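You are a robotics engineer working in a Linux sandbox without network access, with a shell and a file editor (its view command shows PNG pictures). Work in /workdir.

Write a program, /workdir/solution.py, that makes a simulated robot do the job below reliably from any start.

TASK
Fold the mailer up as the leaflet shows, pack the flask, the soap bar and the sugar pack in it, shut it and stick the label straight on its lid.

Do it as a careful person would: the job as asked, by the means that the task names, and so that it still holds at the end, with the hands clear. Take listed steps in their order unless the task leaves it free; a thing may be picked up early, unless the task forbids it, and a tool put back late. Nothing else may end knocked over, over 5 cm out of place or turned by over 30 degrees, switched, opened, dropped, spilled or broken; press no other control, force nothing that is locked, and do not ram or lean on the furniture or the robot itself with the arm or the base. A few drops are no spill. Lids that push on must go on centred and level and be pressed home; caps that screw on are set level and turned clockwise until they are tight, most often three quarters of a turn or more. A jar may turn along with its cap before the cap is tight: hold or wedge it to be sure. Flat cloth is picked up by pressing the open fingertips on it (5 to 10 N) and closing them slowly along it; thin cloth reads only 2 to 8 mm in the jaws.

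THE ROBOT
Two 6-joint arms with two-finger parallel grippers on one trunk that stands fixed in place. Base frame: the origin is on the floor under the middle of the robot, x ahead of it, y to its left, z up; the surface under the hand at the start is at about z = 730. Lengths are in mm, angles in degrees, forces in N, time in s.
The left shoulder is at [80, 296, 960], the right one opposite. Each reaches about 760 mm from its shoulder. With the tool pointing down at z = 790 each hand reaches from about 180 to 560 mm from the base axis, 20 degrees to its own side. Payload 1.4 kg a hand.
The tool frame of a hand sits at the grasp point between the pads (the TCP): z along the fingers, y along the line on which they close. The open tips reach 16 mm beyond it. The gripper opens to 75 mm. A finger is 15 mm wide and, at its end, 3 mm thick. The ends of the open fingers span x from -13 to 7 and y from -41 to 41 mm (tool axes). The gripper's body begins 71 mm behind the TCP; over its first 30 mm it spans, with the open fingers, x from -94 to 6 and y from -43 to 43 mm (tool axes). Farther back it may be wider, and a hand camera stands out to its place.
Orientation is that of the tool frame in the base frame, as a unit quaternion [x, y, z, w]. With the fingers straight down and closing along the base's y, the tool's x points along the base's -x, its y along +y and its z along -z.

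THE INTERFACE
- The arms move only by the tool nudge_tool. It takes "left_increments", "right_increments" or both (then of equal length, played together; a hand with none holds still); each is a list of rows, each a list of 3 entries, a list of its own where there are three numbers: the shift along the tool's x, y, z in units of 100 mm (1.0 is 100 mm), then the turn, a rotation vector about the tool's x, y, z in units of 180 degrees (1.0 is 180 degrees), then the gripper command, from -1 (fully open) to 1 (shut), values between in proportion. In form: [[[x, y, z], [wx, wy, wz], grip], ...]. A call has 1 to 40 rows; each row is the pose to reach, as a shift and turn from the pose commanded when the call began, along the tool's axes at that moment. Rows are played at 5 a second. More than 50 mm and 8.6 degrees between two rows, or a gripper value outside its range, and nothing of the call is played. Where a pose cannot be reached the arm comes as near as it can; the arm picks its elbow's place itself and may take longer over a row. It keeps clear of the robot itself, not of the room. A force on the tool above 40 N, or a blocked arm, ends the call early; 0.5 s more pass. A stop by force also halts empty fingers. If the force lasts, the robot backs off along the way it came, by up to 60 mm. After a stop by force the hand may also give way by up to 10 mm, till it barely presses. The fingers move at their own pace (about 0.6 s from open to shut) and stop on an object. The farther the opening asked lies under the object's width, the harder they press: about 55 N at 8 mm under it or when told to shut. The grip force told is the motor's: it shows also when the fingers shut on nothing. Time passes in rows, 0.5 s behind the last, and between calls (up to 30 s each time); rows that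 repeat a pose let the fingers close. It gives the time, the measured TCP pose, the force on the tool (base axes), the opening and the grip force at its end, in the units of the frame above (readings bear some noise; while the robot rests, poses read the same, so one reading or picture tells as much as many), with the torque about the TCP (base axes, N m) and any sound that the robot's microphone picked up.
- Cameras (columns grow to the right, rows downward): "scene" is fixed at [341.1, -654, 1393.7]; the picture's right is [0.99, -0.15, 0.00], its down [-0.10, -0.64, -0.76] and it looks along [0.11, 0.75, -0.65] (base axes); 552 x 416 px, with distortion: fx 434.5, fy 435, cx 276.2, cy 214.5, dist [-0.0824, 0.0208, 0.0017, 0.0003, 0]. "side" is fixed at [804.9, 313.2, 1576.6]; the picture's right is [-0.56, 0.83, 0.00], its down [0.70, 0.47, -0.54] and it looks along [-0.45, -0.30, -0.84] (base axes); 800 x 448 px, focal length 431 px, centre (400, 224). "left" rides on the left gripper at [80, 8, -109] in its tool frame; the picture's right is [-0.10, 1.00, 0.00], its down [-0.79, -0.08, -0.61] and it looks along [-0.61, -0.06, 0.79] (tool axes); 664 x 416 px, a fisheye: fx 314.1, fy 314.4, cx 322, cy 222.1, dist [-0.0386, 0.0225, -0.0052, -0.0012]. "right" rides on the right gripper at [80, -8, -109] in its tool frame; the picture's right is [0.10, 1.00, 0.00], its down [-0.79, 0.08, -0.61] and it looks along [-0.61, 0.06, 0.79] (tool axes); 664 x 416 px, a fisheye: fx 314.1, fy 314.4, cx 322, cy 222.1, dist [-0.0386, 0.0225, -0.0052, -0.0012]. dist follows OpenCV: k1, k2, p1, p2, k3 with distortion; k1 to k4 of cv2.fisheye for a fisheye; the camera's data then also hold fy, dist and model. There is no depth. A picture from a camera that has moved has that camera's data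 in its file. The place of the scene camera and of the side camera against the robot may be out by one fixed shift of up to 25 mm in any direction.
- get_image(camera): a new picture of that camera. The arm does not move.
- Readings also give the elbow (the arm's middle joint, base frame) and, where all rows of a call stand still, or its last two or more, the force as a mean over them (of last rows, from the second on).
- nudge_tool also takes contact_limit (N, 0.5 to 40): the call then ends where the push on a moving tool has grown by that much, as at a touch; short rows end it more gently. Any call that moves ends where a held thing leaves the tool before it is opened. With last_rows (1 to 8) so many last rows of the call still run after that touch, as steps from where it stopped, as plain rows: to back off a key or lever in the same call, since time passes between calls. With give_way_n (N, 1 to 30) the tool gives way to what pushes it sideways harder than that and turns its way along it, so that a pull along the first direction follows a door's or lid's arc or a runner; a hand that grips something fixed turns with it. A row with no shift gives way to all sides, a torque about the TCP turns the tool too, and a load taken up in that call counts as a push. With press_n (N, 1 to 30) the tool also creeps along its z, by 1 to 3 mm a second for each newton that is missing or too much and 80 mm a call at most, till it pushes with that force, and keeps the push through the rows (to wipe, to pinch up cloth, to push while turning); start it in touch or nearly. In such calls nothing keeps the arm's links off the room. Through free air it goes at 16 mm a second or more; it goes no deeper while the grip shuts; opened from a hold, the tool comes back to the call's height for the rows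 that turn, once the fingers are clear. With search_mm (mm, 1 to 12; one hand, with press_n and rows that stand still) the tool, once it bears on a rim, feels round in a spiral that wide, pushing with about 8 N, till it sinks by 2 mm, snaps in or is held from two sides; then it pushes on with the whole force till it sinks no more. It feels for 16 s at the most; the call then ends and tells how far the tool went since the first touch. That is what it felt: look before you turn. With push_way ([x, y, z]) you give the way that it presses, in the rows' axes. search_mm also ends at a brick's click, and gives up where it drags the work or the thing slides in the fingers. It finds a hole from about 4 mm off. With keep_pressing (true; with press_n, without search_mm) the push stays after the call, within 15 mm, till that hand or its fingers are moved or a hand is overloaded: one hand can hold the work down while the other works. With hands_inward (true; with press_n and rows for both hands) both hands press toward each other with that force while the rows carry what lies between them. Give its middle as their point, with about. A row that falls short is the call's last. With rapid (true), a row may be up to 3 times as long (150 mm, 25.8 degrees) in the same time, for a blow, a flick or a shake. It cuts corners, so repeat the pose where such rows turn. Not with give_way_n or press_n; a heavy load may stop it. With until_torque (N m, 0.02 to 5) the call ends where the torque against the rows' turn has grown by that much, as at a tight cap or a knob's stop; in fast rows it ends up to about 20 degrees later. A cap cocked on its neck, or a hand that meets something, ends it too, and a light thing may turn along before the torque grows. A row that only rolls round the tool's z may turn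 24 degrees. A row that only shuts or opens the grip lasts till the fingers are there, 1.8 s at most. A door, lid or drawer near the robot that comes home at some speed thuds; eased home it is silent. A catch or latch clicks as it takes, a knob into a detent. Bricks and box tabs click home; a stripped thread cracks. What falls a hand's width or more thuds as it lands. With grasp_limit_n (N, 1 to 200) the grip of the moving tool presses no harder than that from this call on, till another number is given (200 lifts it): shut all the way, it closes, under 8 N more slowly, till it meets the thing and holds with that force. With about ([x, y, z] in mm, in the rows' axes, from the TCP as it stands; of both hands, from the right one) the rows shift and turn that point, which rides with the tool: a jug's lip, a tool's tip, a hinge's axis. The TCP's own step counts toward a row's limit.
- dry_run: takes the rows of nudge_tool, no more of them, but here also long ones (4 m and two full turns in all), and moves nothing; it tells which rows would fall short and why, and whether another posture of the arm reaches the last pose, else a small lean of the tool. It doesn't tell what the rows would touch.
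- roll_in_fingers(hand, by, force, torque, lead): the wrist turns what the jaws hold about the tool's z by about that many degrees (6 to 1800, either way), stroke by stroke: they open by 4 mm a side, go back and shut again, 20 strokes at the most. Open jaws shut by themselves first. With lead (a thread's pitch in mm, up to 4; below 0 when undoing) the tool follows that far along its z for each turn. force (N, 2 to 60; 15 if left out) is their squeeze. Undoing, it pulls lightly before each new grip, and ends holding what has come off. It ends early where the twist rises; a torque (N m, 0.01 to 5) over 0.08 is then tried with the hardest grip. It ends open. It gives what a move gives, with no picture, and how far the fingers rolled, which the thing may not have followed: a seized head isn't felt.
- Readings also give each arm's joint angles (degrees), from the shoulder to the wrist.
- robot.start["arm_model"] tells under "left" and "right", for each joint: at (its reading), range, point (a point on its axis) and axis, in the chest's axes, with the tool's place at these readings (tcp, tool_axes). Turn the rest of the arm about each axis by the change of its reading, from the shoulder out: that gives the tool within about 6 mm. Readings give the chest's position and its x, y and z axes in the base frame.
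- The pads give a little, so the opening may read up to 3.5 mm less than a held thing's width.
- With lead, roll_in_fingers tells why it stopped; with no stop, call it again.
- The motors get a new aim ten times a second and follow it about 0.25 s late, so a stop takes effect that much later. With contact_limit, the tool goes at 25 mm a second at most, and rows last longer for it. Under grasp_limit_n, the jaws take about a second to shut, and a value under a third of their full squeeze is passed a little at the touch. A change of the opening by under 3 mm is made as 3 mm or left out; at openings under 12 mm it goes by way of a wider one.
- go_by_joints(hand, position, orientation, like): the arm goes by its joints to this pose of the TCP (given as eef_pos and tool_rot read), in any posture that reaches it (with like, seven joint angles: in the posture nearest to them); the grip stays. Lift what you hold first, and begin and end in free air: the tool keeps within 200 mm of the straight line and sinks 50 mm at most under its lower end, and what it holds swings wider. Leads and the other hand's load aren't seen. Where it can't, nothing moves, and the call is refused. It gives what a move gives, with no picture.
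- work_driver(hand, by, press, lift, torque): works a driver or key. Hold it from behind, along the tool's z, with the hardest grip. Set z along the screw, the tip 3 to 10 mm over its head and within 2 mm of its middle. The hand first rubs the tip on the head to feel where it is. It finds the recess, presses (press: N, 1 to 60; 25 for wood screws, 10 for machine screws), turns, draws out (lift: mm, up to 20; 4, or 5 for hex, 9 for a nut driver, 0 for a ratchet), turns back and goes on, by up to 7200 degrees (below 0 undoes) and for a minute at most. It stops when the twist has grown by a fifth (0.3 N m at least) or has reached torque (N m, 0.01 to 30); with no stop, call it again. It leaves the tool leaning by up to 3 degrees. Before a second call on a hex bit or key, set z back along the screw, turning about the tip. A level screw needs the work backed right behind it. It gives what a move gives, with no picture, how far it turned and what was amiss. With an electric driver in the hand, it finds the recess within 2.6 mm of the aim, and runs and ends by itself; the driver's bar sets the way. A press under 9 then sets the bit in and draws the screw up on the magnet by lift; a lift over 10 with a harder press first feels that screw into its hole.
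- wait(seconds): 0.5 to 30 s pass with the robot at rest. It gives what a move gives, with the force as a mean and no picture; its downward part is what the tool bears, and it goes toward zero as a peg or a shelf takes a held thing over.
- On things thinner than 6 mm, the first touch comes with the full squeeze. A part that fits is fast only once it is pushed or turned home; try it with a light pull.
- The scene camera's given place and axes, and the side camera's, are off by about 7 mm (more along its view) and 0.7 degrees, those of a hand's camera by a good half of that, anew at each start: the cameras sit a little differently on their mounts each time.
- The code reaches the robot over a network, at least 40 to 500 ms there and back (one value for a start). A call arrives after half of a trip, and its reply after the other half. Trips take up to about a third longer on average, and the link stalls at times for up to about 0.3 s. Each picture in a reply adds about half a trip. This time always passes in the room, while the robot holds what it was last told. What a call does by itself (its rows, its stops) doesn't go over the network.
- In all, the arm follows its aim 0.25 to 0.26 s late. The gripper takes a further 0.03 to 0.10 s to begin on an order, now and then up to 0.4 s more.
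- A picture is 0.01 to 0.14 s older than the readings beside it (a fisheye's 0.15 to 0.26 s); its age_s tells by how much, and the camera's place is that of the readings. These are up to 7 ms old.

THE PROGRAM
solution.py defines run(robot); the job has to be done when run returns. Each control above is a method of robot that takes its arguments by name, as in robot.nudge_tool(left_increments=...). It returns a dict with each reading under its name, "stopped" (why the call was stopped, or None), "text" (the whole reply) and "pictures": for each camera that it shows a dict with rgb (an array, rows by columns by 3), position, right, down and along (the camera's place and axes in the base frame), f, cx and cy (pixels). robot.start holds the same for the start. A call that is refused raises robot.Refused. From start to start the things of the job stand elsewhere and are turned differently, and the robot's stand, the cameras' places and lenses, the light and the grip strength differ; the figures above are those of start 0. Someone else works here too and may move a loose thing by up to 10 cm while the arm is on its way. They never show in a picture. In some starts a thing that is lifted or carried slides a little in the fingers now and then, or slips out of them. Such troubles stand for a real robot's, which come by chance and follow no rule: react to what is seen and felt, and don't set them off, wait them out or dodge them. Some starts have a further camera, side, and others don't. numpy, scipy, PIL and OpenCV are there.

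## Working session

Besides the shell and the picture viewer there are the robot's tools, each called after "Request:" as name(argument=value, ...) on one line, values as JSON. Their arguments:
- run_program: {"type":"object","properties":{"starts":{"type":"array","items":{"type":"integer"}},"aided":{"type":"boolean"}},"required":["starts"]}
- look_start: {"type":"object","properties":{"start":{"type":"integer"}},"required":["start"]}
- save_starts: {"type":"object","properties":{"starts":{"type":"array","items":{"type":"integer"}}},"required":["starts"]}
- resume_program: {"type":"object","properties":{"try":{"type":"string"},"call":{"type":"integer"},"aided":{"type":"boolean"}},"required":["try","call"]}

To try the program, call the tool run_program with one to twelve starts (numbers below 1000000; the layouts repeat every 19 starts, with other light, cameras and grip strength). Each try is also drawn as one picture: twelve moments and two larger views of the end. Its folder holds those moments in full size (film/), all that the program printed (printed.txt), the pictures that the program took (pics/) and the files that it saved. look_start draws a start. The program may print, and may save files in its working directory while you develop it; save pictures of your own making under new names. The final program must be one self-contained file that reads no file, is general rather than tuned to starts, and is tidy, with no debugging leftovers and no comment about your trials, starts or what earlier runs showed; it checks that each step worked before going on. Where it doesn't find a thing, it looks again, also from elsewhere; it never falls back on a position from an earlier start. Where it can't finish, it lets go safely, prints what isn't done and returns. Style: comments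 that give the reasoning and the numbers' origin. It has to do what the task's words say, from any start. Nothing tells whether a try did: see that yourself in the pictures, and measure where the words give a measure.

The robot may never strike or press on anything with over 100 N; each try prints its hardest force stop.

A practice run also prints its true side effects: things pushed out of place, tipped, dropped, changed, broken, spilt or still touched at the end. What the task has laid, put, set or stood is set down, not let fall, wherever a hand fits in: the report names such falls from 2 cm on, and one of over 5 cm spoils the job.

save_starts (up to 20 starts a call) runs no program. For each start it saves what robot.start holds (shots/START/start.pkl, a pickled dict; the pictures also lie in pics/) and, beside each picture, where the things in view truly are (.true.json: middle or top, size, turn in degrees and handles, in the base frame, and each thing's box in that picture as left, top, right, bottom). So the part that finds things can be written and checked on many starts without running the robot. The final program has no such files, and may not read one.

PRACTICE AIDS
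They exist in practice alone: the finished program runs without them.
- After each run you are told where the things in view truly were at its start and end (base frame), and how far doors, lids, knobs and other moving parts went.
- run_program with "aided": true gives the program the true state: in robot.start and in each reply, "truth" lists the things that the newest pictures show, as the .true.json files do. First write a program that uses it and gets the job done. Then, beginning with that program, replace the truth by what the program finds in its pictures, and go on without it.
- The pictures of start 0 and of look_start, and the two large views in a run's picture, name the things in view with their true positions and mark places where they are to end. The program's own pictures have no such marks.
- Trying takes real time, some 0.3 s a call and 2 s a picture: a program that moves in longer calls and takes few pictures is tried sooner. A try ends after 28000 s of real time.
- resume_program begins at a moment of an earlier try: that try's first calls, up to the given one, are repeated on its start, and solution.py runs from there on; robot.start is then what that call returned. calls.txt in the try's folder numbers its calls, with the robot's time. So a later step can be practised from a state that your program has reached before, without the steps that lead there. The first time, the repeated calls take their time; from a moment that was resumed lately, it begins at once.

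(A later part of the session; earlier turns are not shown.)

```bash
cd /workdir && wc -l src/* exp/* tools/* && cat src/base.py src/model.py
```

```text
     1 src/ORDER
   121 src/arm.py
    82 src/base.py
   200 src/bot.py
    66 src/cam.py
    60 src/dev.py
   285 src/fold.py
   112 src/model.py
    95 src/shape.py
   165 src/track.py
    29 exp/common.py
    61 exp/e1.py
    26 exp/e2.py
    28 exp/e3.py
    11 exp/e4.py
    10 exp/f1.py
     6 exp/f2.py
     5 exp/f3.py
     8 exp/f4.py
    16 exp/g1.py
    25 exp/g2.py
    26 exp/g3.py
    21 exp/p1.py
    38 exp/p10.py
    20 exp/p11.py
    26 exp/p12.py
    25 exp/p13.py
    35 exp/p14.py
    19 exp/p15.py
     5 exp/p16.py
    19 exp/p17.py
    15 exp/p2.py
    18 exp/p3.py
    25 exp/p4.py
    31 exp/p5.py
    41 exp/p6.py
    22 exp/p7.py
    28 exp/p8.py
    27 exp/p9.py
    26 tools/an1.py
    10 tools/build.py
    61 tools/bundle.py
    41 tools/cal1.py
    35 tools/cal2.py
    32 tools/carve.py
    23 tools/guard.py
    15 tools/guard2.py
    13 tools/lg.py
    53 tools/lib.py
    37 tools/mock.py
    17 tools/pics.py
     2 tools/show.py
    10 tools/tips.py
  2228 total
import re

import cv2
import numpy as np
from scipy.ndimage import gaussian_filter1d
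from scipy.optimize import least_squares
from scipy.spatial import cKDTree
from scipy.spatial.distance import cdist
from scipy.spatial.transform import Rotation

HANDS = ('left', 'right')
TABLE = 730.0
TIP = np.array([0, 0, 16.0])           # between the fingers' ends, in the tool frame
DOWN = np.diag([-1.0, 1.0, -1.0])      # tool pointing down, camera towards the robot


class Failure(Exception):
    """A step could not be done or did not hold."""


# ---------------------------------------------------------------- geometry

def from_rotvec(w):
    return cv2.Rodrigues(np.asarray(w, float))[0]


def rotvec(R):
    return Rotation.from_matrix(R).as_rotvec()


def rot(axis, deg):
    return from_rotvec(np.eye(3)['xyz'.index(axis)] * np.radians(deg))


def pose(p=(0, 0, 0), R=None):
    T = np.eye(4)
    T[:3, 3] = p
    if R is not None:
        T[:3, :3] = R
    return T


def twist(v):
    """A small pose from a shift (mm) and a rotation vector (degrees)."""
    return pose(v[:3], from_rotvec(np.radians(v[3:])))


def untwist(T):
    return np.r_[T[:3, 3], np.degrees(rotvec(T[:3, :3]))]


def turn_about(point, axis, deg):
    R = from_rotvec(np.asarray(axis, float) * np.radians(deg))
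    return pose(point - R @ point, R)


def inv(T):
    return pose(-T[:3, :3].T @ T[:3, 3], T[:3, :3].T)


def apply(T, pts):
    return np.asarray(pts, float) @ T[:3, :3].T + T[:3, 3]


def unit(v):
    v = np.asarray(v, float)
    return v / (np.linalg.norm(v, axis=-1, keepdims=True) + 1e-12)


def between(A, B, t):
    R = A[:3, :3] @ from_rotvec(t * rotvec(A[:3, :3].T @ B[:3, :3]))
    return pose(A[:3, 3] + t * (B[:3, 3] - A[:3, 3]), R)


def gap(A, B):
    """Distance (mm) and angle (degrees) between two poses."""
    cosine = (np.trace(A[:3, :3].T @ B[:3, :3]) - 1) / 2
    return np.linalg.norm(A[:3, 3] - B[:3, 3]), np.degrees(np.arccos(np.clip(cosine, -1, 1)))


def wrap(deg):
    return (deg + 180) % 360 - 180


# ---------------------------------------------------------------- the mailer
# Mailer frame: origin under the middle of the floor panel, X to the right, Y to the back, Z up.
# Outlines are those of the flat blank in mm, measured in rectified close-up pictures.

CARD = 3.0


class Panel:
    """A rigid piece of the blank, hinged to its parent along a crease."""

    def __init__(self, parent, at, out, outline):
        self.parent = parent
        self.out = np.array([*out, 0.0])                 # from the crease into the panel
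        self.at = self.out * at + [0, 0, CARD / 2]       # a point on the crease
        self.axis = np.cross(self.out, [0, 0, 1.0])      # a positive turn raises the panel
        self.outline = np.array(outline, float)
        if cv2.contourArea(self.outline.astype(np.float32), True) < 0:
            self.outline = self.outline[::-1]


def make_panels():
    def across(half):
        return half + [(-x, y) for x, y in half[::-1]]

    def along(half):
        return half + [(x, -y) for x, y in half[::-1]]

    panels = {
        'floor': Panel(None, 0, (0, 1), across([(103.3, -59), (103.3, 59)])),
        'front': Panel('floor', 59, (0, -1), across([(101.5, -59), (101.5, -123), (11, -123), (7.8, -115.2), (1, -112)])),
        'back': Panel('floor', 59, (0, 1), across([(101.5, 59), (101.5, 122.3)])),
        'lid': Panel('back', 122, (0, 1), across([(94, 122.3), (94, 239)])),
        'tuck': Panel('lid', 237.3, (0, 1), across([(89, 239), (89, 277), (86.3, 287), (79, 294.3), (69, 297)])),
    }
    ear = [(101.5, 62.8), (152.5, 62.8), (156.5, 66.7), (156.5, 105), (131.5, 119), (101.5, 120.8)]
    wing = [(94, 126), (100, 126.5), (112, 131.5), (130, 148.5), (147.8, 174.5), (147.8, 213.2), (94, 232.5)]
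    for side, s in (('left', -1), ('right', 1)):
        for name, parent, at, outline in (
                ('front ear', 'front', 99.9, [(x, -y) for x, y in ear]),
                ('back ear', 'back', 99.9, ear),
                ('wing', 'lid', 92.1, wing),
                ('outer', 'floor', 103.3, along([(103.3, 61), (167.5, 61)])),
                ('top', side + ' outer', 166.3, along([(167.5, 57), (174, 56.8)])),
                ('inner', side + ' top', 173.1, along([(174, 56.8), (236.8, 53.8)]))):
            panels[side + ' ' + name] = Panel(parent, at, (s, 0), [(s * x, y) for x, y in outline])
    return panels


PANELS = make_panels()
CREASES = list(PANELS)[1:]
SLOTS = [[(sx * x, sy * y) for x, y in ((95.8, 18.8), (95.8, 43.7), (100.3, 43.7), (100.3, 18.8))]
         for sx in (-1, 1) for sy in (-1, 1)]


def panel_poses(M, angles):
    """Where each panel's flat outline has got to, for the mailer's pose and its crease angles."""
    poses = {'floor': M}
    for name in CREASES:
        p = PANELS[name]
        poses[name] = poses[p.parent] @ turn_about(p.at, p.axis, angles.get(name, 0.0))
    return poses


def inside(polygon, pts):
    """Even-odd test of many points against one polygon."""
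    x, y = pts[..., 0], pts[..., 1]
    result = np.zeros(x.shape, bool)
    for (x0, y0), (x1, y1) in zip(polygon, np.roll(polygon, -1, 0)):
        if y0 != y1:
            result ^= ((y0 > y) != (y1 > y)) & (x < x0 + (y - y0) * (x1 - x0) / (y1 - y0))
    return result


def make_edges(step=4.0):
    """Points along all panel borders: panel number, place, outward normal."""
    rows = []
    for k, (name, panel) in enumerate(PANELS.items()):
        loops = [panel.outline]
        if name == 'floor':
            loops += [Panel(None, 0, (0, 1), slot).outline[::-1] for slot in SLOTS]
        for loop in loops:
            for a, b in zip(loop, np.roll(loop, -1, 0)):
                length = np.linalg.norm(b - a)
                d = (b - a) / length
                if length > 4:
                    n = max(int(length / step), 1)
                    rows += [[k, *(a + (b - a) * (i + 0.5) / n), d[1], -d[0]] for i in range(n)]
    rows = np.array(rows)
    return rows[:, 0].astype(int), rows[:, 1:3], rows[:, 3:5]


EDGE_PANEL, EDGE_AT, EDGE_OUT = make_edges()


def first_hit(poses, eye, pts):
    """For rays from the eye through pts: how far off the nearest panel is met, and which (-1: none)."""
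    rays = unit(pts - eye)
    best = np.full(len(pts), np.inf)
    which = np.full(len(pts), -1)
    for k, (name, panel) in enumerate(PANELS.items()):
        T = poses[name]
        e = (eye - T[:3, 3]) @ T[:3, :3]
        d = rays @ T[:3, :3]
        t = ((CARD if e[2] > CARD / 2 else 0) - e[2]) / np.where(np.abs(d[:, 2]) < 1e-9, 1e-9, d[:, 2])
        at = e[:2] + d[:, :2] * t[:, None]
        hit = (t > 0) & (t < best) & inside(panel.outline, at)
        if name == 'floor':
            hit &= ~inside(SLOTS[-1], np.abs(at))
        best[hit], which[hit] = t[hit], k
    return best, which
```

```bash
cd /workdir && cat src/fold.py
```

```text
# ---------------------------------------------------------------- folding

SIDES = {'left': -1, 'right': 1}        # the sign of the mailer's X


def cos(deg):
    return np.cos(np.radians(deg))


def sin(deg):
    return np.sin(np.radians(deg))


def upright(bearing, pitch=0.0, lean=0.0):
    """A hand's orientation in the mailer's frame. Its camera side points to this bearing (0 is X) and is
    lowered by pitch; lean then tips the whole hand about that bearing, to the right as seen along it."""
    return rot('z', bearing) @ rot('x', lean) @ rot('y', pitch) @ np.diag([1.0, -1.0, -1.0])


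def sprung(peak):
    """The angle at which a crease comes to rest after it has been folded this far (measured on this card)."""
    return max(0.58 * (peak - 11), 0)


class Folder(Bot):
    """The steps that fold the blank."""

    def at(self, p, R, point=TIP):
        """The hand's pose with this point of the tool at p; p and R are in the mailer's frame."""
        return self.tracker.M @ pose(p, R) @ pose(-np.asarray(point, float))

    def against(self, name, angles, spot, R):
        """The pose in which the shut fingers just touch a panel's outer face, their tips at this spot of it."""
        P = panel_poses(self.tracker.M, {**self.tracker.angles, **angles})[name]
        T = pose(apply(P, [*spot, 0]), self.tracker.M[:3, :3] @ R) @ pose(-TIP)
        points = apply(inv(P) @ T, both(FINGER, 0))
        return pose(-points[inside(PANELS[name].outline, points), 2].max() * P[:3, 2]) @ T

    def rate(self, hand, keys, beside=None, cards=None):
        """How well a hand fits these poses and openings: 1 with room to spare, below 0 not at all."""
        arm, worst = self.arms[hand], 1.0
        for key in keys:
            worst = min(worst, (arm.leeway(arm.solve(key[0], 0)) - 1.5) / 10)
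        for key, card in zip(keys, cards or [None] * len(keys)):
            if worst > -0.5:
                worst = min(worst, self.spare(self.posture(hand, *key), beside, card, touching=True) / 15)
        return worst

    def choose(self, options, rating, what):
        """The first of the options that is about as good as the best."""
        scores = []
        for option in options:
            scores.append(rating(*option))
            if scores[-1] > 0.8:
                break
        if max(scores) < -0.25:
            raise Failure(f'no hand can get at {what}')
        return options[int(np.argmax(scores))]

    # ------------------------------------------------------------ one hand folds a panel that lies on the table

    def prise_pose(self, name, along, way, pitch, behind, tilt, opening, height=2):
        """The inner fingertip on the parent panel, `behind` the crease, with the hand tilted about it."""
        panel = PANELS[name]
        R = upright(np.degrees(np.arctan2(*way * panel.axis[1::-1])), pitch, way * tilt)
        tip = [5 if pitch else 0, -np.sign(R[:, 1] @ panel.out) * opening / 2, 16]
        return self.at(panel.at * [1, 1, 0] - behind * panel.out + along * panel.axis + height * UP, R, tip), tip

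    def prise_plan(self, name, peak, tilt):
        """Where the inner finger stands, and the steps of one pass: tilt, jaw opening there, opening asked."""
        panel, rest = PANELS[name], max(self.tracker.angles[name], 0)
        length = ((panel.outline - panel.at[:2]) @ panel.out[:2]).max()
        # The jaws open 75 mm; 5 mm are left beside the edge. The panel stops where its edge meets the inner pad.
        behind = max(min(70 - length * cos(rest), length * cos(180 - peak + tilt) / cos(tilt) + 3), 7)
        peak = min(peak, 180 + tilt - np.degrees(np.arccos(behind * cos(tilt) / length)))
        shut = (CARD + behind * sin(peak)) / sin(180 - peak + tilt)
        edge, high = behind + length * cos(rest), length * sin(rest)
        # Under about 36 degrees to the jaws' line the edge sticks to the pad and is lifted by the tilt alone;
        # beyond that it slides up the pad as the jaws close.
        if rest > 36:
            # The tilt comes before the closing: near the crease the outer tip would need so much force that the inner one slid.
            wide = behind * cos(tilt) + np.sqrt(max((0.7 * length) ** 2 - (behind * sin(tilt)) ** 2, 0))
            steps = [(0, min(edge, behind + 14), 0), (tilt, wide, 0), (tilt, shut, 0)]
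        else:
            rise = min(high + behind * sin(tilt), length)
            slant = np.degrees(np.arcsin(rise / length))
            steps = [(0 if rest > 8 else -3, edge, 18), (tilt, behind * cos(tilt) + length * cos(slant) - 2, 14)]
            if slant > 38 and peak > tilt + slant:
                steps.append((tilt, shut, 0))
            else:
                peak = tilt + slant
        return behind, steps, peak

    def prise_options(self, name):
        middle = (PANELS[name].outline @ PANELS[name].axis[:2]).mean()
        alongs = {'front': (55, -55, 85, -85, 28, -28), 'left inner': (0, 12, -12), 'right inner': (0, 12, -12)}
        return [(hand, along, way, pitch, tilt) for tilt, pitch in ((45, 30), (38, 30), (38, 15), (30, 30), (30, 15), (30, 0))
                for hand in (HANDS[::-1] if 'right' in name else HANDS)
                for along in alongs.get(name, [np.sign(middle) * 86]) for way in (1, -1)]

    def rate_prise(self, name, peak, card, hand, along, way, pitch, tilt):
        behind, steps, _ = self.prise_plan(name, peak, tilt)
        keys = []
        for angle, width, height in ((0, 75, 2), (*steps[-1][:2], 2), (0, 75, 75)):
            T, tip = self.prise_pose(name, along, way, pitch, behind, angle, width, height)
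            keys.append((T, width, tip if height == 2 else None))
        return self.rate(hand, keys, cards=[card] * 3) - (45 - tilt) / 100

    def prise(self, name, peak):
        """One pass: press the parent panel with one fingertip and bring the panel up with the other finger."""
        card = self.card({name: 0})
        hand, along, way, pitch, tilt = self.choose(
            self.prise_options(name), lambda *option: self.rate_prise(name, peak, card, *option), f'the {name} panel')
        behind, steps, peak = self.prise_plan(name, peak, tilt)

        def place(*state):
            return self.prise_pose(name, along, way, pitch, behind, *state)

        self.park(other(hand))
        self.travel(hand, place(0, 75, 80)[0], 75)
        self.look(hand)
        T, tip = place(steps[0][0], 75)
        self.creep(hand, T, 36 * UP)
        self.go(hand, T, push=PRESS, point=tip)
        for k, (angle, width, squeeze) in enumerate(steps):
            T, tip = place(angle, width)
            self.go(hand, T, opening=[width - squeeze], push=PRESS, point=tip, grasp_limit_n=14,
                    speed=10 if squeeze and k else 5, hold=1 if k else 5)
        if peak > 120:
            self.read(self.robot.wait(seconds=3))           # the longer a crease is held, the more of it stays
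        T, tip = place(tilt / 2, 75)
        self.go(hand, place(tilt, max(width, 50))[0], T, opening=[max(width, 50), 75], push=PRESS / 2, point=tip, speed=8, hold=0)
        self.go(hand, place(10, 75, 10)[0], place(0, 75, 80)[0])
        self.look(hand, moved=8, changed={name: sprung(peak)})

    def fold_flat(self, name, least, peak):
        """Fold a panel, pass by pass, till it stays at the least angle or more."""
        for _ in range(9):
            if self.tracker.angles[name] >= least:
                return
            self.prise(name, peak)
        raise Failure(f'the {name} panel does not stay up')

    # ------------------------------------------------------------ pinching a panel that stands

    def pinch_pose(self, name, spot, heading, flip, angles=None):
        """The pads on this spot of a panel, with the fingers pointing along this heading in the flat blank.
        Flip (1 or -1) picks the side of the camera."""
        P = panel_poses(self.tracker.M, {**self.tracker.angles, **(angles or {})})[name]
        y, z = np.array([0, 0, flip]), np.array([cos(heading), sin(heading), 0])
        return P @ pose([*spot, CARD / 2], np.array([np.cross(y, z), y, z]).T) @ pose([0, 0, -8])

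    def pinch(self, hand, place, opening=40, force=40):
        """Close the jaws on card at the pose that place() gives once the hand has had a look."""
        self.travel(hand, place() @ pose([0, 0, -65]), opening)
        self.look(hand, moved=2)
        T = place()
        self.creep(hand, T, -40 * T[:3, 2])
        self.go(hand, T, opening=[0], grasp_limit_n=force, speed=10, hold=4)
        if self.arms[hand].width < 1:
            raise Failure(f'the {hand} hand has missed the card')

    def let_go(self, hand, opening=35, back=65):
        T = self.arms[hand].true_pose(self.arms[hand].goal, 0)
        self.go(hand, T, opening=[opening], speed=10)
        self.go(hand, T @ pose([0, 0, -back]))

    def hold_front(self, holder):
        """Hold the front wall, and by it the blank, at the holder's own end."""
        s = SIDES[holder]

        def place(X, pitch):
            return self.pinch_pose('front', (s * X, -104), 90 + s * pitch, -s)

        def rating(*option):
            return self.rate(holder, [(place(*option), 40), (place(*option) @ pose([0, 0, -65]), 40)], cards=[self.card()] * 2)

        option = self.choose([(72, 34), (72, 26), (72, 18)], rating, 'the front wall')
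        self.park(other(holder))
        self.pinch(holder, lambda: place(*option))

    def fold_front_ear(self, side):
        """The shut fingers sweep the ear round. The wall is held, or it would tip inwards and jam the ear on the floor."""
        name, s = side + ' front ear', SIDES[side]

        def path(bearing, pitch):
            R = upright(-90 + s * bearing, pitch)
            return [self.against(name, {name: angle}, (s * 136, -98), R) for angle in (-25, 0, 25, 50, 75, 100, 125, 155, 185)]

        def rating(*option):
            poses = path(*option)
            return self.rate(side, [(T, 0) for T in poses[::2] + [pose(45 * UP) @ poses[0]]], self.posture(other(side)))

        option = self.choose([(bearing, pitch) for pitch in (30, 15) for bearing in (90, 60, 120, 30)], rating, f'the {name}')
        self.travel(side, pose(45 * UP) @ path(*option)[0], 0)
        self.look(side, moved=3)
        poses = path(*option)
        self.go(side, poses[0], hold=0)
        self.go(side, *poses[1:], speed=8, hold=15)
        self.go(side, *poses[-2:1:-1], pose(50 * UP) @ poses[2], speed=12)
        self.look(side, moved=3, changed={name: sprung(172)})

    def crease_side(self, side):
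        """Swing a side up once by its inner wall, since lying flat it would be caught under the ears. Then break
        the crease of the narrow top strip, which else stays straight while the soft one beside it takes the bend."""
        chain, s = [f'{side} {part}' for part in ('outer', 'top', 'inner')], SIDES[side]
        rest = self.tracker.angles[chain[2]]

        def way(pitch, X, *stops):
            angles = np.vstack([np.linspace(a, b, 6) for a, b in zip(stops, stops[1:])])
            return [self.pinch_pose(chain[2], (s * X, 0), 90 + s * (90 - pitch), s, dict(zip(chain, row))) for row in angles]

        def swing(pitch):
            return way(pitch, 210, (0, 0, rest), (95, 0, 5))

        def bend(pitch, top):
            # The pads cover both the inner wall and the strip: their tips are at the strip's far crease.
            return way(pitch, 173, (90, 0, 0), (40, top, 0))

        def rating(pitch, top):
            first = swing(pitch)[0]
            keys = [(first @ pose([0, 0, -65]), 30), (first, 30), (swing(pitch)[-1], 3), (bend(pitch, top)[-1], 3)]
            return self.rate(side, keys, self.posture(other(side))) - (100 - top) / 100

        pitch, top = self.choose([(pitch, top) for top in (100, 85, 70) for pitch in (10, 25, 0)], rating, f'the {side} side')
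        self.pinch(side, lambda: swing(pitch)[0], 30)
        self.go(side, *swing(pitch)[1:], speed=8, hold=12)
        self.go(side, swing(pitch)[-1], opening=12, hold=0)
        poses = bend(pitch, top)
        self.go(side, poses[0], speed=8)
        self.go(side, poses[0], opening=0, grasp_limit_n=18, hold=6)
        self.go(side, *poses[1:], speed=8, hold=12)
        self.go(side, *way(pitch, 173, (40, top, 0), (42, sprung(top), 0))[1:], speed=12, hold=0)
        self.let_go(side, 25, 90)
        self.look(side, moved=4, changed=dict(zip(chain, (42, sprung(top - 10), 10))))

    def raise_back(self, holder):
        """Swing the back wall up by its standing ears. A wrist turns through only half of the way, and the lid's
        weight would tip the blank if it were let go, so the hands take turns. The holder stays."""
        for hand, start, end in ((other(holder), 0, 50), (holder, 44, 87)):
            s, name = SIDES[hand], hand + ' back ear'

            def place(slant, ear, angle):
                return self.pinch_pose(name, (s * 138, 86), 90 + s * (90 + slant), s, {name: ear, 'back': angle})

            def rating(slant, ear):
                T = place(slant, ear, start)
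                return self.rate(hand, [(T @ pose([0, 0, -65]), 30), (T, 30), (place(slant, ear, end), 3)],
                                 self.posture(other(hand)), [self.card(), self.card(), self.card({'back': end})])

            grip = self.choose([(start + more, ear) for ear in (88, 82) for more in (0, -5, 5, -10)], rating, f'the {name}')
            self.pinch(hand, lambda: place(*grip, self.tracker.angles['back']), 30)
            if hand == holder:
                self.let_go(other(hand), 25)
            self.go(hand, *[place(*grip, angle) for angle in np.linspace(self.tracker.angles['back'], end, 7)[1:]], speed=8)
            self.look(hand, moved=6, changed={'back': end - 2, name: grip[1]})

    # ------------------------------------------------------------ rolling a side

    # The two fingertips' way, as distance from the box's middle and height: the leading one pushes the side up
    # and then folds the inner wall over and down, the other keeps the outer wall upright.
    ROLL = (((195, 70), (214, 44)), ((140, 74), (160, 46)), ((105, 85), (135, 44)), ((76, 88), (108, 40)), ((62, 68), (106, 32)),
            ((70, 42), (106, 30)), ((86, 31), (106, 29)), ((95, 28), (105, 28)))

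    def roll_path(self, side, pitch, Y):
        s, keys = SIDES[side], []
        for lead, trail in self.ROLL:
            across = np.subtract(trail, lead)
            lean = 90 - np.degrees(np.arctan2(across[0], -across[1]))
            X, Z = lead + across / 2
            keys.append((self.at([s * X, Y, Z], upright(-90, pitch, -s * lean)), float(np.linalg.norm(across))))
        return keys

    def roll(self, side):
        def rating(*option):
            keys = self.roll_path(side, *option)
            return self.rate(side, [keys[k] for k in (0, 3, 5, 7)], self.posture(other(side)), [None] * 2 + [self.card({side + ' outer': 90})] * 2)

        option = self.choose([(30, -5), (20, -20), (35, 5)], rating, f'the {side} side')
        self.travel(side, *self.roll_path(side, *option)[0])
        self.look(side, moved=3)
        for k, (T, opening) in enumerate(self.roll_path(side, *option)):
            self.go(side, T, opening=[opening], speed=6, grasp_limit_n=30, push=-3 * UP if k > 3 else None)
```

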